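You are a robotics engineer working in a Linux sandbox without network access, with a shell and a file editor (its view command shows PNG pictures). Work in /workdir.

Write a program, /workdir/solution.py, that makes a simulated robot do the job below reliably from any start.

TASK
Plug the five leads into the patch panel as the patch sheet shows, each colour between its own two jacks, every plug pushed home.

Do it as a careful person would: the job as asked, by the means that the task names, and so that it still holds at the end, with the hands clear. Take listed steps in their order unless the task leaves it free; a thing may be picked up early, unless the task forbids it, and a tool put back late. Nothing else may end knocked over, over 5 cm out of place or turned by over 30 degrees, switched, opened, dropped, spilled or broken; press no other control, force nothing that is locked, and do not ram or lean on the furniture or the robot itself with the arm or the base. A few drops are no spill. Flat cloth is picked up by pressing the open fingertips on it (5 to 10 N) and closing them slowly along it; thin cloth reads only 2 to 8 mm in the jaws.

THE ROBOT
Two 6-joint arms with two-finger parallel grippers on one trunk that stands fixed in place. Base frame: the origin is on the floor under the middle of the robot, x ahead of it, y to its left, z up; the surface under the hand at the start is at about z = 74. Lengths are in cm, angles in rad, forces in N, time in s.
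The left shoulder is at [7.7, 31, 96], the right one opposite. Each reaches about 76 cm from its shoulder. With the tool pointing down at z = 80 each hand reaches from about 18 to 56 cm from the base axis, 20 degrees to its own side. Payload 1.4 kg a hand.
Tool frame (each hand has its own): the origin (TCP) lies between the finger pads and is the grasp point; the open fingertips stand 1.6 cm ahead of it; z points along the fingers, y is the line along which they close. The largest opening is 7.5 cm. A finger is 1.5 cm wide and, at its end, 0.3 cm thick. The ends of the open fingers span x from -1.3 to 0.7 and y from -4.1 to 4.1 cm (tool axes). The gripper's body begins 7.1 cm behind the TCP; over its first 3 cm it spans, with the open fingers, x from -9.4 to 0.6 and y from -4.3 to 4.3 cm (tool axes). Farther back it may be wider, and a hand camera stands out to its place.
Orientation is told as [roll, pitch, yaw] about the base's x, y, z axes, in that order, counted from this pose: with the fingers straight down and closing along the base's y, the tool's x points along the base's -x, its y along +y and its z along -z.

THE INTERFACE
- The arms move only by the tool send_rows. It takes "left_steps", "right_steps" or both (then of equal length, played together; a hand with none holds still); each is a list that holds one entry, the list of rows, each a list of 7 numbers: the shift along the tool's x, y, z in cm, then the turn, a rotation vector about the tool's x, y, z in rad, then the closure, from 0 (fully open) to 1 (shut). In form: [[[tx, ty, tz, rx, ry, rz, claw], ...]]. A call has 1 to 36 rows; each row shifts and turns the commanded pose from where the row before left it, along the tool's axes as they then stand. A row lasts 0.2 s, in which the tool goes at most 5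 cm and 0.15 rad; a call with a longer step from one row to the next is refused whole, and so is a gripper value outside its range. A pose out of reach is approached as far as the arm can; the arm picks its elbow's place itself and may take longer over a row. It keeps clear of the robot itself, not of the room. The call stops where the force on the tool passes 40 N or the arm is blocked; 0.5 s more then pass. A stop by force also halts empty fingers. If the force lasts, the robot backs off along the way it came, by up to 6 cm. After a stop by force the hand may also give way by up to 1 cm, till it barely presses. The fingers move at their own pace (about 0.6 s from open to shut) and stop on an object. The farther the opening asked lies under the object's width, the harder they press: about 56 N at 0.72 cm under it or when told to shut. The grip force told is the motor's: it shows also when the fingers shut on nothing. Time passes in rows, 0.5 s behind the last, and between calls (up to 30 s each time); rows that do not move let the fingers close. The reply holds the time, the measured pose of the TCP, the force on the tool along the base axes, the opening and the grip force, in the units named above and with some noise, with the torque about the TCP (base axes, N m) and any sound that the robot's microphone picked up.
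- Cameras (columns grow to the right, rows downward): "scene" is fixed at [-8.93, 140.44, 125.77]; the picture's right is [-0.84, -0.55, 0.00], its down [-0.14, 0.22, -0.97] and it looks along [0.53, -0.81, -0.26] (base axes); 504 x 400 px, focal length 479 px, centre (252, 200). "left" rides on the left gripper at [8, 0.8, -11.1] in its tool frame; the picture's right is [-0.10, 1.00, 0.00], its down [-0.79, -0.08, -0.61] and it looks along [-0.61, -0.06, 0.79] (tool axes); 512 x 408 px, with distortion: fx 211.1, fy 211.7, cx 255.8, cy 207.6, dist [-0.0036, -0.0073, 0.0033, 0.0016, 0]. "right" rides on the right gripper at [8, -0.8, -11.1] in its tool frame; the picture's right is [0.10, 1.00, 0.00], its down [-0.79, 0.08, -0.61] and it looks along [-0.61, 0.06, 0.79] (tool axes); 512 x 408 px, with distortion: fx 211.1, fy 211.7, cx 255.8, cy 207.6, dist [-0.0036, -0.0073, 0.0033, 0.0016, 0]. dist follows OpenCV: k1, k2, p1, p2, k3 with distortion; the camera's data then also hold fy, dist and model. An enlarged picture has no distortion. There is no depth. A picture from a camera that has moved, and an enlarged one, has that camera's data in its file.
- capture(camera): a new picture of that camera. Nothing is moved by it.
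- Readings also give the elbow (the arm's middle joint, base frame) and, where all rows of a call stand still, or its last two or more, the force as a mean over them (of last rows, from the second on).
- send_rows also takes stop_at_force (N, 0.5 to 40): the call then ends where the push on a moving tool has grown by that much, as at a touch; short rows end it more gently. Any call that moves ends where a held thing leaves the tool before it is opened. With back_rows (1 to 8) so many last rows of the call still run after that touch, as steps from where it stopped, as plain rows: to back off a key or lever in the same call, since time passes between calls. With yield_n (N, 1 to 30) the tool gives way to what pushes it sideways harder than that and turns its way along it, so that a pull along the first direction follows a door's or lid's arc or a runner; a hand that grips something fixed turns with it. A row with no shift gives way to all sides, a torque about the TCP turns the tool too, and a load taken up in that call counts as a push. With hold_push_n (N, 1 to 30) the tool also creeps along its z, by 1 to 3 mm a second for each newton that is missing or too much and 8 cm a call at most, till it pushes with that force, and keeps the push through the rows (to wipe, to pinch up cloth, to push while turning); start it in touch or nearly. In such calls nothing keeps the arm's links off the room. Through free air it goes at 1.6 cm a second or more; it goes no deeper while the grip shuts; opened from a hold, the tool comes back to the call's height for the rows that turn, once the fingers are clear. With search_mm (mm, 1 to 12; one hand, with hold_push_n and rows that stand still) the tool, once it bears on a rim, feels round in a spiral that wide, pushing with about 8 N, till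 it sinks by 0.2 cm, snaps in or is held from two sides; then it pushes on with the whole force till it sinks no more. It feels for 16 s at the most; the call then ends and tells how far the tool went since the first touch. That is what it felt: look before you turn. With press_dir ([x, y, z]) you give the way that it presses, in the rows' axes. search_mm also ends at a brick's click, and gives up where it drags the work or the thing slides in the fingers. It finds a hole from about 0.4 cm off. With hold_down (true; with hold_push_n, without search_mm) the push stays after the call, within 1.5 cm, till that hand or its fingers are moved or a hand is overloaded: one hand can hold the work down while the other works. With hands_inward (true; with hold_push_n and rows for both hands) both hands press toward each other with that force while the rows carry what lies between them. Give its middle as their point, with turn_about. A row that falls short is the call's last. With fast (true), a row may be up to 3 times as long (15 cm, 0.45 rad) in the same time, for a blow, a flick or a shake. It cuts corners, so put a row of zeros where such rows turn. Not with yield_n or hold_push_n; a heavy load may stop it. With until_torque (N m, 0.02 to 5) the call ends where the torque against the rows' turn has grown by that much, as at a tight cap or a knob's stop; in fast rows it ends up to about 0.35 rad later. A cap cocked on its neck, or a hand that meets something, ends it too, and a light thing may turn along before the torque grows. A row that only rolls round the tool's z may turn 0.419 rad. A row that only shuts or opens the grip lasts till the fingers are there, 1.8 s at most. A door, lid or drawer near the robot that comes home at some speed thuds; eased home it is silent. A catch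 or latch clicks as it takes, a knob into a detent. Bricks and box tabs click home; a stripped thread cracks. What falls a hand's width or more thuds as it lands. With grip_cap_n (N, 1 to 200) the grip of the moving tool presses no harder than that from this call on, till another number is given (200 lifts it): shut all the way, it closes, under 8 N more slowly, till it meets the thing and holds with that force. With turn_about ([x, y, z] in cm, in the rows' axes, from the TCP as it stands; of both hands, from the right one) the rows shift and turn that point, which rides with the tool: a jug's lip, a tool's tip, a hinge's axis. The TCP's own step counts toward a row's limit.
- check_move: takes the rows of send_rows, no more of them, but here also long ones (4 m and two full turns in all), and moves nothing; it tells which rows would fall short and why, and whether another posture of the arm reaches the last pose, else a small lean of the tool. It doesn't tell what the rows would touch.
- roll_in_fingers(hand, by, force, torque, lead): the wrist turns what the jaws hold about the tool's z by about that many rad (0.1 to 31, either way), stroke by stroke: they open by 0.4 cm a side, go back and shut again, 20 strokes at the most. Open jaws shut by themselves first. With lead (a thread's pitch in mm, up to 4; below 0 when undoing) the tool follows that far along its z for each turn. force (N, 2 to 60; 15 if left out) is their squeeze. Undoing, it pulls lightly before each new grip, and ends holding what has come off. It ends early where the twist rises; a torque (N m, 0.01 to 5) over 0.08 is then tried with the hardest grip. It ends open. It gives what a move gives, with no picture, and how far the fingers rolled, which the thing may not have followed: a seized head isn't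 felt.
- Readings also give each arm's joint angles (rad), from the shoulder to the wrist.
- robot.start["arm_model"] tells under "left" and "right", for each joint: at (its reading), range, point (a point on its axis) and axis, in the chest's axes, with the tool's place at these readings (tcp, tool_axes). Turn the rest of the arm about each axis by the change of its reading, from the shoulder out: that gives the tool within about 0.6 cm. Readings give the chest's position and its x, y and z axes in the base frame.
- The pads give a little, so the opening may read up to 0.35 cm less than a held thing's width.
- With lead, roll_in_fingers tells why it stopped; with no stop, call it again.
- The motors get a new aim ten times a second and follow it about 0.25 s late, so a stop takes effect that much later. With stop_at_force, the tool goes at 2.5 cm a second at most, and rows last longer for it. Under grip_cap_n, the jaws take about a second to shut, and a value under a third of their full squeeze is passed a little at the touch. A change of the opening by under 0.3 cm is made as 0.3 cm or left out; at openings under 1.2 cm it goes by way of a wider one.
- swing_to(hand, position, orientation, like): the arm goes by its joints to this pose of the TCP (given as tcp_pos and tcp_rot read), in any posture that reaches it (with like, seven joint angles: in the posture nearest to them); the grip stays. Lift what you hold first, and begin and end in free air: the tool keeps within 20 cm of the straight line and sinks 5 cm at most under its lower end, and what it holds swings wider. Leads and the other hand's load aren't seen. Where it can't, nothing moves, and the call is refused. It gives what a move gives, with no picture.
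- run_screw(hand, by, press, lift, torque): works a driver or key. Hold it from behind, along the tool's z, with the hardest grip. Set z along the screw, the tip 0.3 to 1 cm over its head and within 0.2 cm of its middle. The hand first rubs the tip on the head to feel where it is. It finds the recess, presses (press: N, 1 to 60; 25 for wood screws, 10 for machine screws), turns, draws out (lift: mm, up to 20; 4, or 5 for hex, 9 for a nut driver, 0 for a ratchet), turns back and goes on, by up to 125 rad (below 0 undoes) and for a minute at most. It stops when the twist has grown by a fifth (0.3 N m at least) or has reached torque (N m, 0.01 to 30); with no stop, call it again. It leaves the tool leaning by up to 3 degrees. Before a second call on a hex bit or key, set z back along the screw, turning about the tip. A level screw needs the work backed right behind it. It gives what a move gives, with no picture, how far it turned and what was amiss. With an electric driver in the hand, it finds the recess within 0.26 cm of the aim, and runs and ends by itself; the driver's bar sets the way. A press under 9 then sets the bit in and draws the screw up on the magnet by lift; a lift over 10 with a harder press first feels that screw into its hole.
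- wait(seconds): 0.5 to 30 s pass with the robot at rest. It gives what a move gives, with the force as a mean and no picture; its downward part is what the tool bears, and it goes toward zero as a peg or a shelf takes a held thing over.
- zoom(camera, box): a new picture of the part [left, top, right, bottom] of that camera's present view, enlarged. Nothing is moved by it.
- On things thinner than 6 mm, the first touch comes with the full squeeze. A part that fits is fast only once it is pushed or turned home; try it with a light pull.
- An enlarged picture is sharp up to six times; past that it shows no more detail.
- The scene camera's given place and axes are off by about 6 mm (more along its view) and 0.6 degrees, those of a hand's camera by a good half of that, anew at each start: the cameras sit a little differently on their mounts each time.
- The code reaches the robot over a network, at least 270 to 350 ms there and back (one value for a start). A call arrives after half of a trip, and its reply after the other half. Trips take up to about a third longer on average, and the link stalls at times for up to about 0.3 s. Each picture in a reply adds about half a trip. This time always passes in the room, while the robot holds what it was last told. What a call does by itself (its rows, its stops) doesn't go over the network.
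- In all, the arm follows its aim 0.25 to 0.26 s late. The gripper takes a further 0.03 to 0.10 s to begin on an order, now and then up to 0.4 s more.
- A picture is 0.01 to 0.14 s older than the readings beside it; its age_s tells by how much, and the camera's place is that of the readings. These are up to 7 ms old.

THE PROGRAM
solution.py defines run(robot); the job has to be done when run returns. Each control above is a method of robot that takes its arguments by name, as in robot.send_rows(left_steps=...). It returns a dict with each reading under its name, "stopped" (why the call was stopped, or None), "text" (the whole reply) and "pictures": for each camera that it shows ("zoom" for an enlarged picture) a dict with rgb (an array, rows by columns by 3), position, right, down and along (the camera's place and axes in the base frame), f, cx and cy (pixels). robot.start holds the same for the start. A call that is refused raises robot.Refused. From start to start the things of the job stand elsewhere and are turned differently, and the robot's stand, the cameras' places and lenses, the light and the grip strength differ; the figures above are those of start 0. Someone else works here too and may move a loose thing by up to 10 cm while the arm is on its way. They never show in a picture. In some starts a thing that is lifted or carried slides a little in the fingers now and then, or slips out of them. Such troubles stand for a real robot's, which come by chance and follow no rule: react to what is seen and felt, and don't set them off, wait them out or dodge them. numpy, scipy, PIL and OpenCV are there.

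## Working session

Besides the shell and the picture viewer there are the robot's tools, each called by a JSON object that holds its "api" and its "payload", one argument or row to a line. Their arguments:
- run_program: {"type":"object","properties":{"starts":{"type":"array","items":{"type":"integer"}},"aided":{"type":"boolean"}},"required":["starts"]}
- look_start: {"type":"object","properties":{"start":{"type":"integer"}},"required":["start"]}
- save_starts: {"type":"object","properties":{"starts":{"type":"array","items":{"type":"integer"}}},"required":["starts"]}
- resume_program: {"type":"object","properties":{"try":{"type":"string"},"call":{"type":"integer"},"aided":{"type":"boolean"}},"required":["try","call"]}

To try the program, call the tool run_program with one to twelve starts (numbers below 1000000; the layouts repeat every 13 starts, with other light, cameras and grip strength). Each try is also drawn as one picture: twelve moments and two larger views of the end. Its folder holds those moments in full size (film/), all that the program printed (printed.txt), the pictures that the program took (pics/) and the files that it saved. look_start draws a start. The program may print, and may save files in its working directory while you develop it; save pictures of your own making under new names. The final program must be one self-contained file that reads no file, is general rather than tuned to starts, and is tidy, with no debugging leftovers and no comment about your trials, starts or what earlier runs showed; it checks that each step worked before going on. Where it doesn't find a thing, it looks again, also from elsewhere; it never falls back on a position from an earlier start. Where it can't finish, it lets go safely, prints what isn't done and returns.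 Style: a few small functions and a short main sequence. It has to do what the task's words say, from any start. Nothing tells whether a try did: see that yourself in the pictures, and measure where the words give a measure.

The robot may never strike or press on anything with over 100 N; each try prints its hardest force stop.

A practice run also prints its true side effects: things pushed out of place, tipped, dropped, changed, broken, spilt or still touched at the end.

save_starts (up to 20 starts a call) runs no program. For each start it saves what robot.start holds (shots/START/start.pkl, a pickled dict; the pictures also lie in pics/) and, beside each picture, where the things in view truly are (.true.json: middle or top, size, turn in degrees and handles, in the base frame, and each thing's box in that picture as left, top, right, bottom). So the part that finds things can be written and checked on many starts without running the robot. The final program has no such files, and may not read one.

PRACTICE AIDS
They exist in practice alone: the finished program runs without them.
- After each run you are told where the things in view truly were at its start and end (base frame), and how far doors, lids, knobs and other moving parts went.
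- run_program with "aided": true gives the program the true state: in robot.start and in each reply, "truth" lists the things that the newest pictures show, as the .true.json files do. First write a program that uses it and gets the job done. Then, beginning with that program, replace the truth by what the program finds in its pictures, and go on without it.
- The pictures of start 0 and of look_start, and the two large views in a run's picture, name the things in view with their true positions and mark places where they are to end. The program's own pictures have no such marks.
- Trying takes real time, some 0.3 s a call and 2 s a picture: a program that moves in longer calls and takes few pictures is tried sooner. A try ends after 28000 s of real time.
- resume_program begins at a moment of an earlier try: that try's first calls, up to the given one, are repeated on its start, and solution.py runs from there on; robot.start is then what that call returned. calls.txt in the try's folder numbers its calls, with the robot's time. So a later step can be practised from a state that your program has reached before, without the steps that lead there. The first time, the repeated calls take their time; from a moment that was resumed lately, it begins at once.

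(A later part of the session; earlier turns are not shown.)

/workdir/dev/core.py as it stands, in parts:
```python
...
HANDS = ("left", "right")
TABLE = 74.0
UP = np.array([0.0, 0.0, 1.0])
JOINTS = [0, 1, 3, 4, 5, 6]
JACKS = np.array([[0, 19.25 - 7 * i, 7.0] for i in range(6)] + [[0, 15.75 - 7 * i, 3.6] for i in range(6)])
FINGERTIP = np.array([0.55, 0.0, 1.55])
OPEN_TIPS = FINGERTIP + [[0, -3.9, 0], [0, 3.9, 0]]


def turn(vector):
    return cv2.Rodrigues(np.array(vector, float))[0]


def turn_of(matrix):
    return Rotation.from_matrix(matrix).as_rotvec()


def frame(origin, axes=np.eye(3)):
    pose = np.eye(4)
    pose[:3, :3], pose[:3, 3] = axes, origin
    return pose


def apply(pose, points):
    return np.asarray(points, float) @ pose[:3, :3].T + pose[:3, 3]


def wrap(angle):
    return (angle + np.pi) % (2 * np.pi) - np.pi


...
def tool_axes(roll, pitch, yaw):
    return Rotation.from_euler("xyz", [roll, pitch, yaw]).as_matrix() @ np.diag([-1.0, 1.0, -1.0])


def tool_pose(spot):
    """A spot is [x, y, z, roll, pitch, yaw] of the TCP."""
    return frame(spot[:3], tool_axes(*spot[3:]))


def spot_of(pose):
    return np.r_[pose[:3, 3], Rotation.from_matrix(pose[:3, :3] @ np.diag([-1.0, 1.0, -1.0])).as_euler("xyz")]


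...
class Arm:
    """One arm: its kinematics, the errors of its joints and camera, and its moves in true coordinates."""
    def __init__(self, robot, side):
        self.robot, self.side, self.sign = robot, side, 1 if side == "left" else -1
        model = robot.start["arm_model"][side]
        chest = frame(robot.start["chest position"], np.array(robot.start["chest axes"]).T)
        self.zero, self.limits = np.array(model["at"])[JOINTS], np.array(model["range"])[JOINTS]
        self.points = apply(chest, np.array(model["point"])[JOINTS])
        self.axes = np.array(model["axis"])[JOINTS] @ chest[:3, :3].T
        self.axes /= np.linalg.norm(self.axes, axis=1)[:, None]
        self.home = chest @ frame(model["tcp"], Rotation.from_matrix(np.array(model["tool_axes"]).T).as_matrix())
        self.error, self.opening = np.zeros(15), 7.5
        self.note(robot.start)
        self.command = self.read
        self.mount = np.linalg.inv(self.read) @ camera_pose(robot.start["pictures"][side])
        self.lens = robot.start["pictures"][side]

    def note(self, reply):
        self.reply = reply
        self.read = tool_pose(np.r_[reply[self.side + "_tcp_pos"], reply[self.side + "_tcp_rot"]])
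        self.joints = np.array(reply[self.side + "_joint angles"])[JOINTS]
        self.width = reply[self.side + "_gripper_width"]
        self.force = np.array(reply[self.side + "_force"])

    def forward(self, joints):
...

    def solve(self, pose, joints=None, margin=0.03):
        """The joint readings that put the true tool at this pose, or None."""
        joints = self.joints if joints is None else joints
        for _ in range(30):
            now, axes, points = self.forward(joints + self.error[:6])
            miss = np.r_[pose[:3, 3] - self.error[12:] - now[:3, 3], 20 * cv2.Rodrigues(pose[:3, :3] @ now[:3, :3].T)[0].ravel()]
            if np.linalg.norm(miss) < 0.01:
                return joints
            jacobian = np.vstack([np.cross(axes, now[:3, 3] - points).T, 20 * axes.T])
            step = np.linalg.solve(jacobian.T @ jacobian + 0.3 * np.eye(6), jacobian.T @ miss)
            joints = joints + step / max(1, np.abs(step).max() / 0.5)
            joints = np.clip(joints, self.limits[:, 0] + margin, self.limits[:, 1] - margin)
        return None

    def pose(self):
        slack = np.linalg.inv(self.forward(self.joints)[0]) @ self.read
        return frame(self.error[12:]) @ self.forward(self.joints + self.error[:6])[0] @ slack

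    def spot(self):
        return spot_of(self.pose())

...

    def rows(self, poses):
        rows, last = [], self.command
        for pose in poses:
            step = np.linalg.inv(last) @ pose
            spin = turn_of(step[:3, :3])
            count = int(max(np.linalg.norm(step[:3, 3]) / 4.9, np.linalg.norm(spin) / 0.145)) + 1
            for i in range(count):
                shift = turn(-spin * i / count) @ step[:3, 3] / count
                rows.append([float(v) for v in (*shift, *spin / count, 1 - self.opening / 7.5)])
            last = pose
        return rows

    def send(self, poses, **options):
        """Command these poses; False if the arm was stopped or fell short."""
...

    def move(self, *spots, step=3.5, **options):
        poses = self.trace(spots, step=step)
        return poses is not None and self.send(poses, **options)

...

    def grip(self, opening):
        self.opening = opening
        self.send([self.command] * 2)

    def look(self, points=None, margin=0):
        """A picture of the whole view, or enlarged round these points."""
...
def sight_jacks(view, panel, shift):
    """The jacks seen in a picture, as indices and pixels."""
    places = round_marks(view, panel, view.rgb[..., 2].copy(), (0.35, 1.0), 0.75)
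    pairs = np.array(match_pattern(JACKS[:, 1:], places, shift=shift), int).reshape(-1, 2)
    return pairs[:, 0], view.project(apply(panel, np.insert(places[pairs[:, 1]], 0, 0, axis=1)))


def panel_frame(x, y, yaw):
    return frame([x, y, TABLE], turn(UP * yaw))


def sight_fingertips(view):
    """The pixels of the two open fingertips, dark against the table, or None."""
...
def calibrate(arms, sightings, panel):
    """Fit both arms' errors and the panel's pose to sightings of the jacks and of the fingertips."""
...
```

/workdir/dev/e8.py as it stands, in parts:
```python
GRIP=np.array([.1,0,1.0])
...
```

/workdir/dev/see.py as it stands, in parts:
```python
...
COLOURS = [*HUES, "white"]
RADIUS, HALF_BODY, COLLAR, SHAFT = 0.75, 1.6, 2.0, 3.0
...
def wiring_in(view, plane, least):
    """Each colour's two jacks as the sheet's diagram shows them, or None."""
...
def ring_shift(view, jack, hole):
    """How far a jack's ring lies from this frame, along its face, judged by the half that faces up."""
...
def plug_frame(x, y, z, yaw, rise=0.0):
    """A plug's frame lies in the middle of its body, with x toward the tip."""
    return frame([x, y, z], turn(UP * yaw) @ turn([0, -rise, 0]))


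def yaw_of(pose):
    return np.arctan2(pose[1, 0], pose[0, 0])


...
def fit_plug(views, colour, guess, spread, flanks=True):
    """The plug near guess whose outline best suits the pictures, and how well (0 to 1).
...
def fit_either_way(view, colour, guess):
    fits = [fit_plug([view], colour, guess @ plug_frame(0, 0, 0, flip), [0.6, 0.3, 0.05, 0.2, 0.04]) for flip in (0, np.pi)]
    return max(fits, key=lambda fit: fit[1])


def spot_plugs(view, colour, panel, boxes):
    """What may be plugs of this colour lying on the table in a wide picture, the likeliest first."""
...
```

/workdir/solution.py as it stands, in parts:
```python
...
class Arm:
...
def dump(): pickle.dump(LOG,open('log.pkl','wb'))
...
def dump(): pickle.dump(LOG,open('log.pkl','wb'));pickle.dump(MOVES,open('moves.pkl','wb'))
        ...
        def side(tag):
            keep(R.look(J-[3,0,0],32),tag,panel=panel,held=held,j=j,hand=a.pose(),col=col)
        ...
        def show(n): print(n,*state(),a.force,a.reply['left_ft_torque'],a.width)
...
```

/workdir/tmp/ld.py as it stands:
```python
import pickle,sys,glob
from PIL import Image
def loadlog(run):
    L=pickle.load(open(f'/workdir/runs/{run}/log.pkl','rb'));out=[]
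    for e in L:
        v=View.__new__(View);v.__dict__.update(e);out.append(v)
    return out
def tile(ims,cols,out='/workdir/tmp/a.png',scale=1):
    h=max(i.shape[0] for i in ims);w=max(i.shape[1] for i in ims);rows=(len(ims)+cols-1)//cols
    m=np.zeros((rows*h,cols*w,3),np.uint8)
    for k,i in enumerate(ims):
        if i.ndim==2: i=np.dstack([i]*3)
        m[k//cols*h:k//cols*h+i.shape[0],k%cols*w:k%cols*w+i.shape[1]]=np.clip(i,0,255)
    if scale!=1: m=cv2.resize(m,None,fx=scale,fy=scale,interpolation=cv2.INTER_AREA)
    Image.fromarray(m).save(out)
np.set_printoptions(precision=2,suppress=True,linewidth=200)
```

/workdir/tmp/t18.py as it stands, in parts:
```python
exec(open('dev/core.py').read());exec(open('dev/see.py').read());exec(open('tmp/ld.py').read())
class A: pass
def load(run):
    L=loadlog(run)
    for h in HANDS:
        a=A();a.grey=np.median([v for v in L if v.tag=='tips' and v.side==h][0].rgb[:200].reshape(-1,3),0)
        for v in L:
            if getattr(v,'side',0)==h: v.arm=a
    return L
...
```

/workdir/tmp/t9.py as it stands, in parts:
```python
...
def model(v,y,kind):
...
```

View /workdir/tmp/a.png

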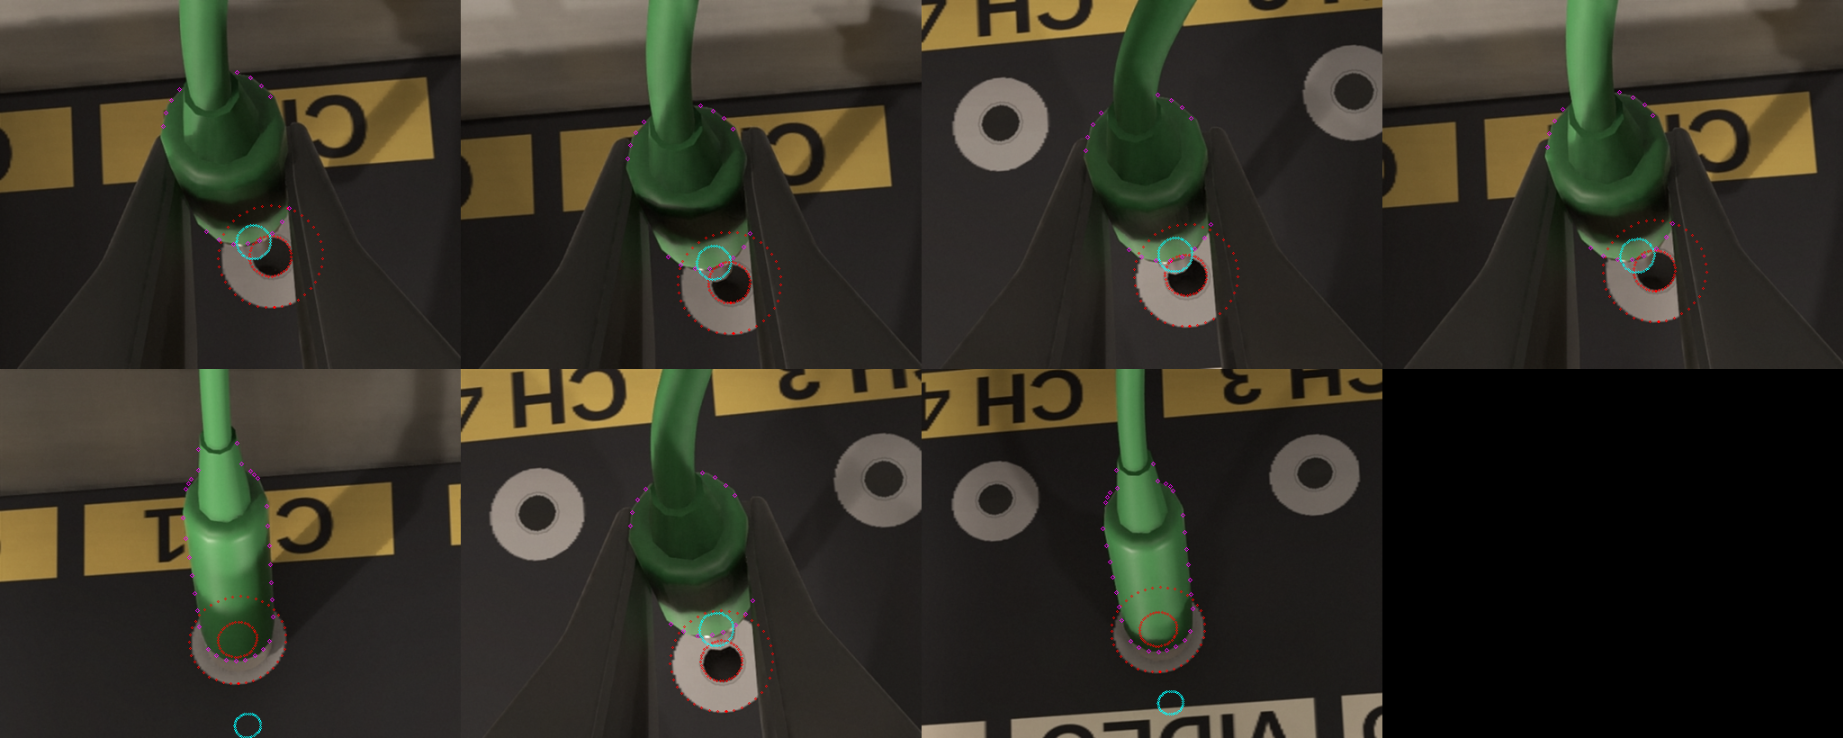

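```bash
cd /workdir; cp dev/core.py dev/core_old.py; python3 - <<'E'
s=open('dev/core.py').read()
i=s.index('    def solve(');j=s.index('    def pose(self)')
s=s[:i]+'''    def solve(self, pose, joints=None):
        """The joint readings that bring the true tool nearest to this pose, and whether it gets there."""
        if joints is None:
            bearing = np.arctan2(*(pose[:3, 3] - self.points[0])[1::-1])
            joints = np.array([-self.sign * bearing, 0.4, 1.7, 0.4, 1.57, self.sign * wrap(spot_of(pose)[5] - bearing)])
        for _ in range(25):
            joints = np.clip(joints, self.limits[:, 0], self.limits[:, 1])
            now, axes, points = self.forward(joints + self.error[:6])
            miss = np.r_[pose[:3, 3] - self.error[12:] - now[:3, 3], 12 * cv2.Rodrigues(pose[:3, :3] @ now[:3, :3].T)[0].ravel()]
            if np.linalg.norm(miss) < 0.01:
                return joints, True
            jacobian = np.vstack([np.cross(axes, now[:3, 3] - points).T, 12 * axes.T])
            pull = jacobian.T @ miss
            jacobian[:, np.where(pull > 0, joints >= self.limits[:, 1], joints <= self.limits[:, 0])] = 0
            step = np.linalg.solve(jacobian.T @ jacobian + 0.5 * np.eye(6), jacobian.T @ miss)
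            joints = joints + step / max(1, np.abs(step).max() / 0.4)
        return np.clip(joints, self.limits[:, 0], self.limits[:, 1]), False

'''+s[j:]
i=s.index('    def spot(self)');j=s.index('    def rows(')
s=s[:i]+s[j:]
i=s.index('    def move(self');j=s.index('    def grip(')
s=s[:i]+'''    def move(self, *goals, step=3.5):
        """Go along straight legs through these poses, or as near to them as the arm can."""
        drift = np.linalg.inv(self.read) @ self.command
        if np.linalg.norm(drift[:3, 3]) > 1.2 or np.linalg.norm(turn_of(drift[:3, :3])) > 0.04:
            self.command = self.read
        here, joints, poses = spot_of(self.pose()), self.joints, []
        for goal in goals:
            leg = spot_of(goal) - here
            count = int(max(np.linalg.norm(leg[:3]) / step, np.linalg.norm(leg[3:]) / 0.11)) + 1
            for share in [*np.arange(1, count) / count, 1, 1]:
                joints = self.solve(tool_pose(here + leg * share), joints)[0]
                poses.append(self.forward(joints)[0])
            here = here + leg
        return self.send(poses)

    def step_to(self, pose):
        """A short move that also works off what friction has left."""
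        return self.send([self.command @ np.linalg.inv(self.pose()) @ pose] * 2)

    def leaning(self, pose, force):
        """The pose to command so that the soft joints hold the tool at pose while it pushes with force."""
        joints = self.solve(pose, self.joints)[0]
        now, axes, points = self.forward(joints)
        return self.forward(joints + np.cross(axes, apply(now, GRIP) - points) @ force / STIFFNESS)[0]

'''+s[j:]
s=s.replace('''np.array(model["range"])[JOINTS]
''','''np.array(model["range"])[JOINTS] + [0.06, -0.06]
        self.limits[2, 0] = LEAST_ELBOW
''')
s=s.replace("self.error, self.opening = np.zeros(15), 7.5","self.error, self.opening, self.heard, self.grey = np.zeros(15), 7.5, \"\", np.ones(3)")
s=s.replace('''        self.force = np.array(reply[self.side + "_force"])
''','''        self.heard += str(reply.get("heard", ""))
''')
s=s.replace("JOINTS = [0, 1, 3, 4, 5, 6]\n","JOINTS = [0, 1, 3, 4, 5, 6]\nSTIFFNESS = np.array([8000, 8000, 8000, 1000, 1000, 1000])\nLEAST_ELBOW = 0.5\nGRIP = np.array([0.1, 0.0, 1.0])\n")
open('dev/core.py','w').write(s)
E
cat > tmp/t19.py <<'E'
exec(open('dev/core.py').read());exec(open('dev/see.py').read());exec(open('tmp/ld.py').read())
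class Rb: pass
rb=Rb();rb.start=pickle.load(open('shots/0/start.pkl','rb'))
L,R=[Arm(rb,h) for h in HANDS]
for e in np.arange(0,1.3,.1):
    q=np.array([0,.5,e,0,1.57,0]);_,ax,pt=L.forward(q);print(round(e,1),round(np.linalg.norm((pt[3]-pt[1])[[0,2]]),2),end='; ')
print()
for roll in (.4,.6,.8):
  for y in (16,20,24,28,30):
    held=frame([-1,0,.93],tool_axes(0,-.7,0));P=frame([46,y,81],turn([roll,0,0]))@held
    j,ok=R.solve(P);R.joints=j;C=R.leaning(P,np.array([25,0,0]))
    print(roll,y,ok,j,C[:3,3]-P[:3,3],round(np.linalg.norm(C[:3,3]-P[:3,3]),1))
E
python3 tmp/t19.py
```

```text
0.0 51.25; 0.1 51.5; 0.2 51.62; 0.3 51.6; 0.4 51.46; 0.5 51.19; 0.6 50.79; 0.7 50.27; 0.8 49.62; 0.9 48.84; 1.0 47.95; 1.1 46.93; 1.2 45.8; 
0.4 16 True [0.9  0.91 1.33 0.17 1.89 0.92] [13.94 -6.01 10.69] 18.6
0.4 20 True [0.94 1.05 1.06 0.31 1.92 0.96] [14.61 -6.94 10.02] 19.0
0.4 24 True [0.98 1.27 0.63 0.54 1.95 0.99] [15.35 -8.    9.25] 19.6
0.4 28 False [1.02 1.3  0.5  0.59 1.97 1.01] [ 10.75 -12.52  -3.97] 17.0
0.4 30 False [1.03 1.32 0.5  0.52 1.97 1.  ] [ 10.63 -13.64  -3.77] 17.7
0.6 16 True [ 0.86  0.85  1.55 -0.13  1.78  0.99] [13.86 -6.9  10.9 ] 18.9
0.6 20 True [ 0.91  0.96  1.34 -0.02  1.82  1.02] [14.54 -7.77 10.29] 19.4
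0.6 24 True [0.95 1.1  1.06 0.13 1.85 1.05] [15.34 -8.7   9.66] 20.1
0.6 28 True [0.99 1.31 0.63 0.36 1.88 1.08] [16.2  -9.74  8.92] 20.9
0.6 30 False [1.01 1.36 0.5  0.44 1.89 1.09] [ 13.68 -11.72  -0.94] 18.0
0.8 16 True [ 0.82  0.85  1.71 -0.42  1.67  1.07] [13.61 -7.83 10.47] 18.9
0.8 20 True [ 0.88  0.94  1.52 -0.32  1.72  1.1 ] [14.32 -8.64  9.93] 19.5
0.8 24 True [ 0.93  1.04  1.3  -0.2   1.76  1.13] [15.14 -9.52  9.39] 20.2
0.8 28 True [ 0.97  1.18  1.01 -0.05  1.79  1.15] [ 16.06 -10.47   8.81] 21.1
0.8 30 True [0.99 1.28 0.82 0.05 1.81 1.17] [ 16.55 -10.97   8.49] 21.6
```

```bash
cd /workdir; sed -i 's/^LEAST_ELBOW = 0.5/LEAST_ELBOW = 0.42/' dev/core.py
cat > dev/act.py <<'E'


PANEL_BOX = np.array([[-0.7, -24.9, -1], [10.7, 24.9, 11.5]])
SHEET_BOX = np.array([[16.0, -23.0, -1], [40.0, 23.0, 38.0]])
PLUG_BOX = np.array([[-4.0, -0.65, -0.65], [0.0, 0.65, 0.65]])
JACK_VIEWS = [(34, 2, 94, 0, -0.6, 0), (38, 0, 86, 0, -0.75, 0), (38, 14, 88, -0.2, -0.7, -0.5),
              (36, -2, 88, 0.2, -0.7, 0.35), (38, 8, 97, 0.3, -0.4, 0), (36, 2, 97, -0.3, -0.4, 0),
              (33, 20, 96, 0, -0.5, -0.6), (41, 10, 83, 0, -0.7, 0)]
TABLE_VIEWS = [(35, 6, 94, 0, 0, 0), (38, 32, 94, 0, 0, 0), (46, 38, 92, 0, -0.25, 0),
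               (28, 32, 90, 0, 0.15, 0), (29, 6, 90, 0, 0.15, 0), (40, 14, 90, 0, 0, -0.5)]
REST = (26, 46, 100, 0, -0.3, 0)
HOVER, CRUISE = 8.0, 92.0


def hold_on(pitch, yaw=0.0):
    """The tool's pose in the frame of a plug that it holds."""
    axes = tool_axes(0, pitch, yaw)
    return frame([-0.5, 0, 0] - axes @ GRIP, axes)


PLUGGING_HOLDS = [hold_on(-0.7), hold_on(-0.55)]
OTHER_HOLDS = [hold_on(-0.35), hold_on(-0.05), hold_on(-0.1, np.pi), hold_on(-0.4, np.pi), hold_on(-0.7, np.pi)]


def hand_points():
    """Points on the nearly shut hand and its camera, in the tool's frame."""
    backs = np.r_[np.arange(-1.6, 7, 0.6), 8.5, 10, 13, 16]
    fronts = np.interp(backs, [-1.6, 0, 2, 4, 5.6], [-0.6, -1.6, -3.4, -5.8, -9.6])
    sides = np.interp(backs, [-1.6, 0, 2, 4, 5], [1.4, 1.6, 2.3, 3.6, 4.5])
    body = [(x, y, -back) for back, front, side in zip(backs, fronts, sides)
            for x in np.linspace(front, 0.7, 6) for y in (-side, 0, side)]
    return np.array(body + list(product((5.7, 10.3), (-3, 0, 3), (-9, -13.4))))


HAND = hand_points()


class Job:
    """What is known: the panel's place, the wiring, the filled jacks and where loose plugs were seen."""

    def __init__(self, robot):
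        self.arms = [Arm(robot, side) for side in HANDS]
        self.panel = panel_frame(48, 5, 0)
        self.wiring, self.filled, self.lying = {}, {}, {}

    def boxes(self):
        return [PANEL_BOX, SHEET_BOX] + [PLUG_BOX + JACKS[jack] for jack in self.filled]

    def seat(self, jack, roll=0.0):
        """The frame of a plug that is home in this jack."""
        return self.panel @ frame(JACKS[jack] - [COLLAR, 0, 0], turn([roll, 0, 0]))

    def viewpoint(self, arm, spot):
        x, y, z, roll, pitch, yaw = spot
        return tool_pose([x, self.panel[1, 3] + arm.sign * y, z, arm.sign * roll, pitch, arm.sign * yaw])

    def allows(self, arm, *poses):
        """Whether the arm reaches these poses with its hand clear of the table, the panel and the robot."""
        for pose in poses:
            points = apply(pose, HAND)
            local = apply(np.linalg.inv(self.panel), points)
            if points[:, 2].min() < TABLE - 0.5 or (points[:, 0] < 13.5).any():
                return False
            if any(((local > low) & (local < high)).all(1).any() for low, high in self.boxes()):
                return False
        return all(arm.solve(pose)[1] for pose in poses)


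def raised(pose, by):
    return frame(UP * by) @ pose


def drawn(seat, by):
    return seat @ frame([-by, 0, 0])


def rest(arm):
    x, y, z, *angles = REST
    goal = tool_pose([x, arm.sign * y, z, *angles])
    if np.linalg.norm(arm.pose()[:3, 3] - goal[:3, 3]) > 3:
        arm.move(raised(arm.pose(), max(CRUISE - arm.pose()[2, 3], 0)), goal)


def travel(job, arm, goal):
    """Take the empty hand over everything to this pose, with the other arm out of the way."""
    rest(job.arms[arm is job.arms[0]])
    ends = [arm.pose(), goal]
    far = np.linalg.norm(ends[0][:2, 3] - goal[:2, 3]) > 9
    return arm.move(*[raised(end, CRUISE - end[2, 3]) for end in ends if far and end[2, 3] < CRUISE - 1], goal)


def learn_geometry(job):
    """Find the panel and calibrate both arms on its jacks and on their own fingertips."""
    sightings = []
    for arm in job.arms:
        count = 0
        for spot in JACK_VIEWS:
            rest(job.arms[arm is job.arms[0]])
            arm.move(job.viewpoint(arm, spot))
            view = arm.look()
            jacks, pixels = sight_jacks(view, job.panel, 4.5 if sightings else 99)
            if len(jacks) > (5 if sightings else 9):
                sightings.append((view, jacks, pixels))
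                count += 1
                if count < 3:
                    job.panel = calibrate(job.arms, sightings, job.panel)
        if count < 4:
            raise Unfinished("the panel's jacks were not found")
        for spot in [(30, 12, 86, 0, 0, 0), (31, 20, 88, 0, 0, 0), (30, 4, 87, 0, 0, 0.3)]:
            arm.move(job.viewpoint(arm, spot))
            view = arm.look(apply(arm.pose(), OPEN_TIPS), 20)
            arm.grey, pixels = np.median(view.rgb[:len(view.rgb) // 2].reshape(-1, 3), 0), sight_fingertips(view)
            if pixels is not None:
                sightings.append((view, None, pixels))
                break
        job.panel = calibrate(job.arms, sightings, job.panel)


def read_sheet(job):
    plane = job.panel @ frame([30, 0, 23])
    for spot, arm in product([(36, 0, 103, 0, -1.35, 0), (32, 6, 106, 0, -1.3, -0.1)], job.arms[::-1]):
        travel(job, arm, job.viewpoint(arm, spot))
        view = arm.look(apply(plane, [[0, -24, 12], [0, 24, -2]]), 5)
        for least in (0.8, 0.75, 0.7, 0.65, 0.6):
            job.wiring = wiring_in(view, plane, least) or {}
            if job.wiring:
                return
    raise Unfinished("the patch sheet could not be read")


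def plugs_in_view(job, arm, view, colour):
    """The loose plugs of this colour in a wide picture that an enlarged one confirms."""
    found, tried = [], []
    for guess in spot_plugs(view, colour, job.panel, job.boxes())[:6]:
        if len(found) < 2 and all(np.linalg.norm(guess[:3, 3] - place) > 1.3 for place in tried):
            plug, quality = fit_either_way(arm.look(guess[:3, 3], 28), colour, guess)
            tried.append(guess[:3, 3])
            if quality > 0.8 and all(np.linalg.norm(plug[:3, 3] - other[:3, 3]) > 1.3 for other in found):
                found.append(plug)
    return found


def table_views(job, colour=None):
    """Arms and poses to look at the table from, those that face where this colour was last seen first."""
    views = [(arm, job.viewpoint(arm, spot)) for arm in job.arms[::-1] for spot in TABLE_VIEWS]
    if colour not in job.lying:
        return views[:3] + views[6:9] + views[9:] + views[3:6]
    last = np.mean([plug[:2, 3] for plug in job.lying[colour]], 0)
    return sorted(views, key=lambda view: np.linalg.norm((apply(view[1], [-2, 0, 18])[:2] - last) * [1, 0.6]))


def survey(job):
    """Look over the table till a plug of each colour has been seen."""
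    for arm, pose in table_views(job):
        missing = [colour for colour in COLOURS if colour not in job.lying]
        if missing:
            arm.opening = 7.5
            travel(job, arm, pose)
            view = arm.look()
            found = {colour: plugs_in_view(job, arm, view, colour) for colour in missing}
            job.lying.update({colour: plugs for colour, plugs in found.items() if plugs})


def find_plugs(job, colour):
    for arm, pose in table_views(job, colour):
        arm.opening = 7.5
        travel(job, arm, pose)
        plugs = plugs_in_view(job, arm, arm.look(), colour)
        if plugs:
            job.lying[colour] = plugs
            return plugs
    return []


def level(plug):
    """Where to grip a plug: as it lies, but with the fingertips no deeper than the table."""
    x, y, z = plug[:3, 3]
    return plug_frame(x, y, max(z, TABLE + RADIUS + 0.03), yaw_of(plug))


def can_take(job, arm, plug, hold):
    pose = level(plug) @ hold
    return job.allows(arm, pose, raised(pose, HOVER), drawn(level(plug), -0.7) @ hold)


def roll_for(job, arm, hold, jack):
    """The least roll about the plug's axis with which the arm can push it into this jack, or None."""
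    for roll in sorted(np.arange(-0.9, 0.95, 0.15), key=abs):
        seat = job.seat(jack, roll)
        if job.allows(arm, seat @ hold, drawn(seat, 3) @ hold, drawn(seat, 8) @ hold):
            if arm.solve(drawn(seat, -5) @ hold)[1]:
                return roll


def ways_in(job, jacks):
    """Each (arm, hold, jack, roll) by which a plug can be put into one of these jacks."""
    ways = [(arm, hold, jack, roll_for(job, arm, hold, jack)) for hold, arm, jack in product(PLUGGING_HOLDS, job.arms, jacks)]
    return [way for way in ways if way[3] is not None]


def direct_plans(job, plugs, ways):
    """Each (plug, way) that takes a plug straight from where it lies to a jack, the easiest first."""
    def cost(plan):
        plug, (arm, hold, jack, roll) = plan
        return np.linalg.norm(plug[:3, 3] - job.seat(jack)[:3, 3]) + 15 * abs(roll) + 8 * (hold is not PLUGGING_HOLDS[0])

    return sorted([(plug, way) for plug, way in product(plugs, ways) if can_take(job, way[0], plug, way[1])], key=cost)


def better_place(job, colour, arm, hold, plug, ways):
    """A free place near plug where this arm can lay it so that it can then go straight to a jack, with its cost."""
    partners = [job.seat(jack)[:3, 3] for jack in job.filled if job.filled[jack] == colour]
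    clutter = [apply(job.seat(jack), [-10, 0, 0]) for jack in job.filled if job.filled[jack] != colour]
    clutter += [apply(other, [-by, 0, 0]) for c in job.lying if c != colour for other in job.lying[c] for by in (0, 7, 14)]

    def cost(place):
        turned = abs(wrap(yaw_of(place) - yaw_of(plug)))
        crowd = sum(12 * np.exp(-np.sum((place[:2, 3] - point[:2]) ** 2) / 40) for point in clutter)
        pull = sum(3 * max(np.linalg.norm(apply(place, [-5, 0, 0]) - point) - 30, 0) for point in partners)
        return np.linalg.norm(place[:2, 3] - plug[:2, 3]) + 6 * turned + crowd + pull

    places = [job.panel @ plug_frame(x, y, RADIUS + 0.1, yaw)
              for x, y, yaw in product((-18, -14, -10), range(-42, 43, 3), np.arange(-1.2, 1.3, 0.3))]
    for place in sorted(places, key=cost)[:300]:
        sprung = [place @ plug_frame(0, 0, 0, yaw) for yaw in (-0.45, 0.45)]
        if can_take(job, arm, place, hold) and any(all(can_take(job, a, p, h) for p in sprung) for a, h, _, _ in ways):
            return cost(place), place
    return np.inf, None


def take(job, arm, colour, plug, hold, opening):
    """Grip a plug, guided by the hand's camera; the hold as it came out, or None."""
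    arm.opening, views = 4.5, []
    if not travel(job, arm, raised(level(plug) @ hold, HOVER)):
        return None
    for height in (5.5, 3.5):
        views.append(arm.look(plug[:3, 3], 45))
        plug, quality = fit_plug(views, colour, plug, [0.6, 0.5, 0.12, 0.12, 0.04])
        if quality < 0.7:
            return None
        arm.opening = opening
        arm.step_to(raised(level(plug) @ hold, height))
        if height > 4:
            arm.step_to(raised(level(plug) @ hold, 4))
    for height in (2.4, 1.2, 0):
        arm.step_to(raised(level(plug) @ hold, height))
    arm.grip(0)
    held = np.linalg.inv(plug) @ arm.pose()
    held = frame(held[:3, 3] * [1, 0, 1], hold[:3, :3])
    if holds_plug(arm):
        return held
    let_go(arm)


def holds_plug(arm):
    return 1.15 < arm.width < 1.6


def let_go(arm):
    arm.grip(2.4)
    arm.move(raised(arm.pose(), 7))


def carry(job, arm, goal):
    """Bring the held plug round the front of the panel to this pose of the tool."""
    start = np.linalg.inv(job.panel) @ arm.pose()
    route = [raised(arm.pose(), max(82 - arm.pose()[2, 3], 0))]
    if start[0, 3] > -9 and abs(start[1, 3]) > 24:
        corner = raised(start, 10 - start[2, 3])
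        corner[:2, 3] = -11, np.clip(start[1, 3], -32, 32)
        route.append(job.panel @ corner)
    if np.linalg.norm(route[-1][:2, 3] - goal[:2, 3]) > 15 and route[-1][2, 3] < 83:
        route[-1] = raised(route[-1], 2)
    route.append(raised(goal, max(84.5 - goal[2, 3], 2)))
    return arm.move(*route, goal, step=2.5) and holds_plug(arm)


def lay_down(job, arm, held, place):
    if place is not None and carry(job, arm, raised(place @ held, 2)):
        arm.step_to(raised(place @ held, 0.1))
    let_go(arm)


def relocate(job, colour, plugs, ways, attempt):
    """Move a plug that cannot go straight to a jack to where it can."""
    plans = []
    for plug, arm in product(plugs, job.arms):
        for hold in PLUGGING_HOLDS + OTHER_HOLDS:
            if can_take(job, arm, plug, hold):
                plans.append((*better_place(job, colour, arm, hold, plug, ways), arm, hold, plug))
    plans = sorted([plan for plan in plans if plan[1] is not None], key=lambda plan: plan[0])
    if plans:
        _, place, arm, hold, plug = plans[attempt % len(plans)]
        held = take(job, arm, colour, plug, hold, OPENINGS[attempt % len(OPENINGS)])
        if held is not None:
            lay_down(job, arm, held, place)
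            job.lying[colour] = [place]


OPENINGS = [2.5, 2.5, 2.0, 3.2]


def aim(arm, colour, seat, held):
    """The seat and the hold as a picture from close before the jack shows them."""
    view = arm.look(apply(arm.pose(), GRIP), 35)
    shift, _ = ring_shift(view, seat @ frame([COLLAR, 0, 0]), hole=True)
    plug, quality = fit_plug([view], colour, view.tool @ np.linalg.inv(held), [0.25, 0.15, 0.25, 0.01, 0.06], flanks=False)
    return seat @ frame(shift), np.linalg.inv(plug) @ view.tool if quality > 0.6 else held


def short_of(arm, seat, held):
    return -(np.linalg.inv(seat) @ arm.pose() @ np.linalg.inv(held))[0, 3]


def push(arm, seat, slack, force, wiggle=0.0):
    """Push the held plug straight along the jack's axis, feeling round in a spiral if told to."""
    angles = np.linspace(0, 6 * np.pi, 25) if wiggle else [0, 0]
    offsets = [[0.3, wiggle * a / 19 * np.cos(a), wiggle * a / 19 * np.sin(a)] for a in [*angles, 0]]
    return arm.send([arm.leaning(frame(seat[:3, :3] @ offset) @ arm.pose(), force * seat[:3, 0]) @ slack for offset in offsets])


def enter(arm, colour, seat, held):
    """Bring the plug's tip into the jack; the slack of the command if it went in, else None."""
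    for out in (7, 6):
        arm.step_to(drawn(seat, out) @ held)
    seat, held = aim(arm, colour, seat, held)
    for out in (5.2, 4.5, 3.9, 3.4):
        arm.step_to(drawn(seat, out) @ held)
    slack = np.linalg.inv(arm.read) @ arm.command
    for out in (2.8, 2.2):
        arm.step_to(drawn(seat, out) @ held)
    for force, wiggle in [(4, 0), (9, 0), (4, 0.6), (10, 0)]:
        if holds_plug(arm) and push(arm, seat, slack, force, wiggle) and short_of(arm, seat, held) < 1.9:
            return slack
    push(arm, seat, slack, 0)
    arm.move(drawn(seat, 4.5) @ held, drawn(seat, 8) @ held, step=1.5)


def drive_home(arm, seat, slack):
    """Push harder and harder till the jack snaps, then let go and draw back; whether it snapped."""
    for force, wiggle in [(14, 0), (19, 0), (23, 0), (26, 0), (26, 0.5), (31, 0), (36, 0), (38, 0)]:
        if "snap" not in arm.heard and holds_plug(arm) and not push(arm, seat, slack, force, wiggle):
            slack = np.eye(4)
    arm.send([arm.leaning(frame(-0.02 * np.linalg.norm(arm.command[:3, 3] - arm.read[:3, 3]) * seat[:3, 0]) @ arm.pose(), 0 * UP) @ slack] * 2)
    arm.grip(2.3)
    arm.move(*[frame(seat[:3, :3] @ offset) @ arm.pose() for offset in ([-1, 0, 3], [-4, 0, 9])], step=2)
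    return "snap" in arm.heard


def plug_in(job, colour, plug, way, ways, attempt):
    arm, hold, jack, roll = way
    seat = job.seat(jack, roll)
    held = take(job, arm, colour, plug, hold, OPENINGS[attempt % len(OPENINGS)])
    if held is None:
        return
    arm.heard = ""
    if carry(job, arm, drawn(seat, 8) @ held):
        for _ in range(3):
            slack = enter(arm, colour, seat, held) if holds_plug(arm) else None
            if slack is not None:
                job.filled[jack] = colour
                drive_home(arm, seat, slack)
                return gap_at(job, jack, arm)
    here = arm.pose() @ np.linalg.inv(held)
    place = better_place(job, colour, arm, hold, here, ways)[1] if holds_plug(arm) else None
    lay_down(job, arm, held, place)
    job.lying[colour] = [here if place is None else place]


def gap_at(job, jack, arm):
    """How far the plug in this jack stands from home as the hand's camera shows it, or None if unclear."""
    seat = job.seat(jack)
    view = arm.look(seat[:3, 3], 35)
    shift, clearness = ring_shift(view, seat @ frame([COLLAR, 0, 0]), hole=False)
    plug, quality = fit_plug([view], job.filled[jack], drawn(seat @ frame(shift), 0.3), [0.8, 0.1, 0.02, 0.02, 0.01])
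    return -(np.linalg.inv(seat @ frame(shift)) @ plug)[0, 3] if quality > 0.6 and clearness > 0.45 else None


def connect(job, colour):
    """Plug in whichever ends of this lead are still loose."""
    for attempt in range(10):
        jacks = [jack for jack in job.wiring[colour] if jack not in job.filled]
        plugs = find_plugs(job, colour) if jacks else []
        if not plugs:
            break
        ways = ways_in(job, jacks)
        plans = direct_plans(job, plugs, ways)
        if plans:
            plug_in(job, colour, *plans[0], ways, 0)
        else:
            relocate(job, colour, plugs, ways, 0)
    if not jacks:
        job.lying.pop(colour, None)


class Unfinished(Exception):
    pass


def run(robot):
    job = Job(robot)
    try:
        learn_geometry(job)
        read_sheet(job)
        survey(job)
        away = {c: np.mean([abs(plug[1, 3] - job.panel[1, 3]) for plug in plugs]) for c, plugs in job.lying.items()}
        for colour in sorted(COLOURS, key=lambda c: away.get(c, np.inf)):
            connect(job, colour)
    except Unfinished as reason:
        print("Not done:", reason)
    for arm in job.arms:
        rest(arm)
E
sed -i '1i from itertools import product\n' dev/core.py
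cat > dev/dbg.py <<'E'


# ---- development hooks ----
import pickle, traceback, time
np.set_printoptions(precision=2, suppress=True, linewidth=200)
LOG=[];OUT=[];CTX=['start'];NOW=[0];JOB=[None]
def say(*a): OUT.append('%5.0f '%NOW[0]+' '.join(str(x) for x in a))
def fmt(v):
    if isinstance(v,np.ndarray) and v.shape==(4,4):
        if abs(v[2,2])>.5 and v[2,2]>0: return '<%.1f %.1f %.1f y%.0f r%.0f>'%(*v[:3,3],np.degrees(yaw_of(v)),np.degrees(np.arcsin(v[2,0])))
        return 'T'+str(spot_of(v))
    if isinstance(v,(list,tuple)): return '('+', '.join(fmt(x) for x in v)+')'
    if isinstance(v,Arm): return v.side
    if isinstance(v,(Job,View)): return ''
    if isinstance(v,(float,np.floating)): return '%.2f'%v
    return str(v)
_look=Arm.look
def _l(self,*a,**k):
    v=_look(self,*a,**k)
    LOG.append(dict(tag=CTX[-1],t=NOW[0],jpg=cv2.imencode('.png',v.rgb)[1],f=v.f,centre=v.centre,pose=v.pose,tool=v.tool,side=self.side,grey=self.grey,panel=JOB[0].panel,filled=dict(JOB[0].filled),wide=not a));v.n=len(LOG)-1
    return v
Arm.look=_l
_send=Arm.send
def _s(self,poses,**o):
    ok=_send(self,poses,**o);r=self.reply;NOW[0]=r['time_s']
    odd={k:v for k,v in r.items() if k in('stopped','heard') and v or 'reach' in k}
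    if odd or not ok: say('   !',self.side,CTX[-1],odd if odd else r['text'][-300:],spot_of(self.pose()))
    return ok
Arm.send=_s
def hook(name,show=None,quiet=False):
    f=globals()[name]
    def g(*a,**k):
        CTX.append(name)
        if not quiet and not show: say('>',name,fmt(a))
        r=f(*a,**k);CTX.pop()
        if show: show(r,*a,**k)
        elif not quiet: say('<',name,fmt(r))
        return r
    globals()[name]=g
def _fit(r,views,colour,guess,*a,**k):
    if 'spot_plugs' not in CTX and CTX[-1]!='fit_either_way':
        d=np.linalg.inv(guess)@r[0];say('     fit',CTX[-1],'#%d'%views[-1].n,fmt(r[0]),'q%.2f'%r[1],'d',d[:3,3],turn_of(d[:3,:3]));LOG[views[-1].n].update(fit=r[0],guess=guess,colour=colour,q=r[1])
hook('fit_plug',_fit)
def _either(r,view,colour,guess):
    if 'spot_plugs' not in CTX: say('     verify',colour,'#%d'%view.n,fmt(r[0]),'q%.2f'%r[1]);LOG[view.n].update(fit=r[0],guess=guess,colour=colour,q=r[1])
hook('fit_either_way',_either)
hook('spot_plugs',lambda r,view,colour,*a:say('    wide #%d'%view.n,view.arm.side,colour,len(r),view.tool[:3,3]))
hook('ring_shift',lambda r,view,jack,hole:(say('     ring #%d'%view.n,r[0],'q%.2f'%r[1]),LOG[view.n].update(jack=jack,shift=r[0])))
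ST={}
hook('short_of',lambda r,arm,seat,held:ST.update(seat=seat,held=held))
def _state(arm): return (np.linalg.inv(ST['seat'])@arm.pose()@np.linalg.inv(ST['held']))[:3,3]
hook('push',lambda r,arm,seat,slack,force,wiggle=0:say('     push',force,wiggle,r,_state(arm),arm.reply[arm.side+'_force'],arm.width,'dev %.1f'%np.linalg.norm(arm.command[:3,3]-arm.read[:3,3])))
hook('aim',lambda r,*a:ST.update(seat=r[0],held=r[1]))
hook('take',lambda r,job,arm,colour,plug,hold,opening:say('   take',arm.side,colour,fmt(plug),'pitch,yaw',spot_of(hold)[4:],'->',None if r is None else r[:3,3]-hold[:3,3],arm.width))
hook('carry',lambda r,job,arm,goal:say('   carry',r,fmt(goal),arm.width))
hook('enter',lambda r,*a:say('   enter',r is not None))
hook('drive_home',lambda r,*a:say('   snapped',r))
hook('gap_at',lambda r,job,jack,arm:say('   gap',jack,fmt(r)))
hook('direct_plans',lambda r,job,plugs,ways:say('  plans',len(r),'of ways',[(a.side[0],round(spot_of(h)[4],2),int(j),round(float(ro),2)) for a,h,j,ro in ways],'->',(r[0][1][0].side,int(r[0][1][2]),round(float(r[0][1][3]),2)) if r else None))
hook('lay_down',lambda r,job,arm,held,place:say('   laid',fmt(place)))
hook('learn_geometry',lambda r,job:[say('cal',np.degrees(a.error[:6]),a.error[6:9],np.degrees(a.error[9:12]),a.error[12:],job.panel[:2,3],a.grey) for a in job.arms])
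hook('read_sheet',lambda r,job:say('wiring',{c:[int(j) for j in v] for c,v in job.wiring.items()}))
hook('connect');hook('survey');hook('find_plugs',quiet=True);hook('plugs_in_view',quiet=True)
_init=Job.__init__
def _i(self,robot): _init(self,robot);JOB[0]=self
Job.__init__=_i
_run=run
def run(robot):
    try: _run(robot)
    except Exception: say(traceback.format_exc());print(traceback.format_exc()[-600:])
    finally:
        open('trace.txt','w').write('\n'.join(OUT)+'\n');pickle.dump(LOG,open('log.pkl','wb'))
    print('filled',len(JOB[0].filled))
E
cat > build.sh <<'E'
cd /workdir; cat dev/core.py dev/see.py dev/act.py dev/dbg.py > solution.py; python3 -c "import solution"
E
sh build.sh
cat > tmp/t20.py <<'E'
import sys,pickle,json,glob,time;sys.path.insert(0,'/workdir')
from solution import *
import solution as S
class Rb: pass
rb=Rb();rb.start=pickle.load(open('shots/0/start.pkl','rb'))
job=Job(rb);job.wiring={'red':[1,8],'yellow':[0,7],'green':[3,6],'blue':[5,10],'white':[2,9]}
for c in (-1,9):
    job.panel=panel_frame(47.6,c,0)
    for filled in ({},{j:'x' for j in range(6)}):
      for j in range(12):
        job.filled={k:v for k,v in filled.items() if k!=j}
        t=time.time();print(c,len(filled),j,[(a.side[0],round(spot_of(h)[4],2),round(float(r),2)) for a,h,_,r in ways_in(job,[j])],round(time.time()-t,2))
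E
python3 tmp/t20.py | sed 's/np.float64//g'
```

```text
-1 0 0 [('l', (-0.7), 0.0), ('r', (-0.7), 0.3), ('l', (-0.55), 0.0)] 0.08
-1 0 1 [('l', (-0.7), 0.0), ('r', (-0.7), 0.0), ('l', (-0.55), 0.0), ('r', (-0.55), 0.15)] 0.03
-1 0 2 [('l', (-0.7), 0.0), ('r', (-0.7), 0.0), ('l', (-0.55), 0.0), ('r', (-0.55), 0.0)] 0.01
-1 0 3 [('l', (-0.7), 0.0), ('r', (-0.7), 0.0), ('l', (-0.55), 0.0), ('r', (-0.55), 0.0)] 0.01
-1 0 4 [('l', (-0.7), 0.0), ('r', (-0.7), 0.0), ('l', (-0.55), 0.0), ('r', (-0.55), 0.0)] 0.02
-1 0 5 [('l', (-0.7), -0.3), ('r', (-0.7), 0.0), ('l', (-0.55), -0.3), ('r', (-0.55), 0.0)] 0.05
-1 0 6 [('l', (-0.7), 0.0), ('r', (-0.7), 0.15)] 0.02
-1 0 7 [('l', (-0.7), 0.0), ('r', (-0.7), 0.0)] 0.01
-1 0 8 [('l', (-0.7), 0.0), ('r', (-0.7), 0.0)] 0.01
-1 0 9 [('l', (-0.7), 0.0), ('r', (-0.7), 0.0)] 0.01
-1 0 10 [('l', (-0.7), 0.0), ('r', (-0.7), 0.0)] 0.01
-1 0 11 [('r', (-0.7), 0.0)] 0.06
-1 6 0 [('l', (-0.7), 0.0), ('r', (-0.7), 0.3), ('l', (-0.55), 0.0)] 0.08
-1 6 1 [('l', (-0.7), 0.0), ('r', (-0.7), 0.0), ('l', (-0.55), 0.0), ('r', (-0.55), 0.15)] 0.03
-1 6 2 [('l', (-0.7), 0.0), ('r', (-0.7), 0.0), ('l', (-0.55), 0.0), ('r', (-0.55), 0.0)] 0.02
-1 6 3 [('l', (-0.7), 0.0), ('r', (-0.7), 0.0), ('l', (-0.55), 0.0), ('r', (-0.55), 0.0)] 0.01
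-1 6 4 [('l', (-0.7), 0.0), ('r', (-0.7), 0.0), ('l', (-0.55), 0.0), ('r', (-0.55), 0.0)] 0.02
-1 6 5 [('l', (-0.7), -0.3), ('r', (-0.7), 0.0), ('l', (-0.55), -0.3), ('r', (-0.55), 0.0)] 0.06
-1 6 6 [('l', (-0.7), 0.0)] 0.02
-1 6 7 [('l', (-0.7), 0.0), ('r', (-0.7), 0.0)] 0.01
-1 6 8 [('l', (-0.7), 0.0), ('r', (-0.7), 0.0)] 0.01
-1 6 9 [('l', (-0.7), 0.0), ('r', (-0.7), 0.0)] 0.01
-1 6 10 [('l', (-0.7), 0.0), ('r', (-0.7), 0.0)] 0.01
-1 6 11 [('r', (-0.7), 0.0)] 0.05
9 0 0 [('l', (-0.7), 0.0), ('l', (-0.55), 0.0)] 0.1
9 0 1 [('l', (-0.7), 0.0), ('r', (-0.7), 0.45), ('l', (-0.55), 0.0)] 0.07
9 0 2 [('l', (-0.7), 0.0), ('r', (-0.7), 0.15), ('l', (-0.55), 0.0), ('r', (-0.55), 0.3)] 0.05
9 0 3 [('l', (-0.7), 0.0), ('r', (-0.7), 0.0), ('l', (-0.55), 0.0), ('r', (-0.55), 0.0)] 0.01
9 0 4 [('l', (-0.7), 0.0), ('r', (-0.7), 0.0), ('l', (-0.55), 0.0), ('r', (-0.55), 0.0)] 0.01
9 0 5 [('l', (-0.7), 0.0), ('r', (-0.7), 0.0), ('l', (-0.55), 0.0), ('r', (-0.55), 0.0)] 0.02
9 0 6 [('l', (-0.7), 0.0)] 0.04
9 0 7 [('l', (-0.7), 0.0), ('r', (-0.7), 0.3)] 0.04
9 0 8 [('l', (-0.7), 0.0), ('r', (-0.7), 0.0)] 0.01
9 0 9 [('l', (-0.7), 0.0), ('r', (-0.7), 0.0)] 0.01
9 0 10 [('l', (-0.7), 0.0), ('r', (-0.7), 0.0)] 0.01
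9 0 11 [('l', (-0.7), 0.0), ('r', (-0.7), 0.0)] 0.01
9 6 0 [('l', (-0.7), 0.0), ('l', (-0.55), 0.0)] 0.11
9 6 1 [('l', (-0.7), 0.0), ('r', (-0.7), 0.45), ('l', (-0.55), 0.0)] 0.07
9 6 2 [('l', (-0.7), 0.0), ('r', (-0.7), 0.15), ('l', (-0.55), 0.0), ('r', (-0.55), 0.3)] 0.05
9 6 3 [('l', (-0.7), 0.0), ('r', (-0.7), 0.0), ('l', (-0.55), 0.0), ('r', (-0.55), 0.0)] 0.02
9 6 4 [('l', (-0.7), 0.0), ('r', (-0.7), 0.0), ('l', (-0.55), 0.0), ('r', (-0.55), 0.0)] 0.01
9 6 5 [('l', (-0.7), 0.0), ('r', (-0.7), 0.0), ('l', (-0.55), 0.0), ('r', (-0.55), 0.0)] 0.02
9 6 6 [('l', (-0.7), 0.0)] 0.02
9 6 7 [('l', (-0.7), 0.0)] 0.01
9 6 8 [('l', (-0.7), 0.0), ('r', (-0.7), 0.0)] 0.01
9 6 9 [('l', (-0.7), 0.0), ('r', (-0.7), 0.0)] 0.01
9 6 10 [('l', (-0.7), 0.0), ('r', (-0.7), 0.0)] 0.01
9 6 11 [('l', (-0.7), 0.0), ('r', (-0.7), 0.0)] 0.01
```

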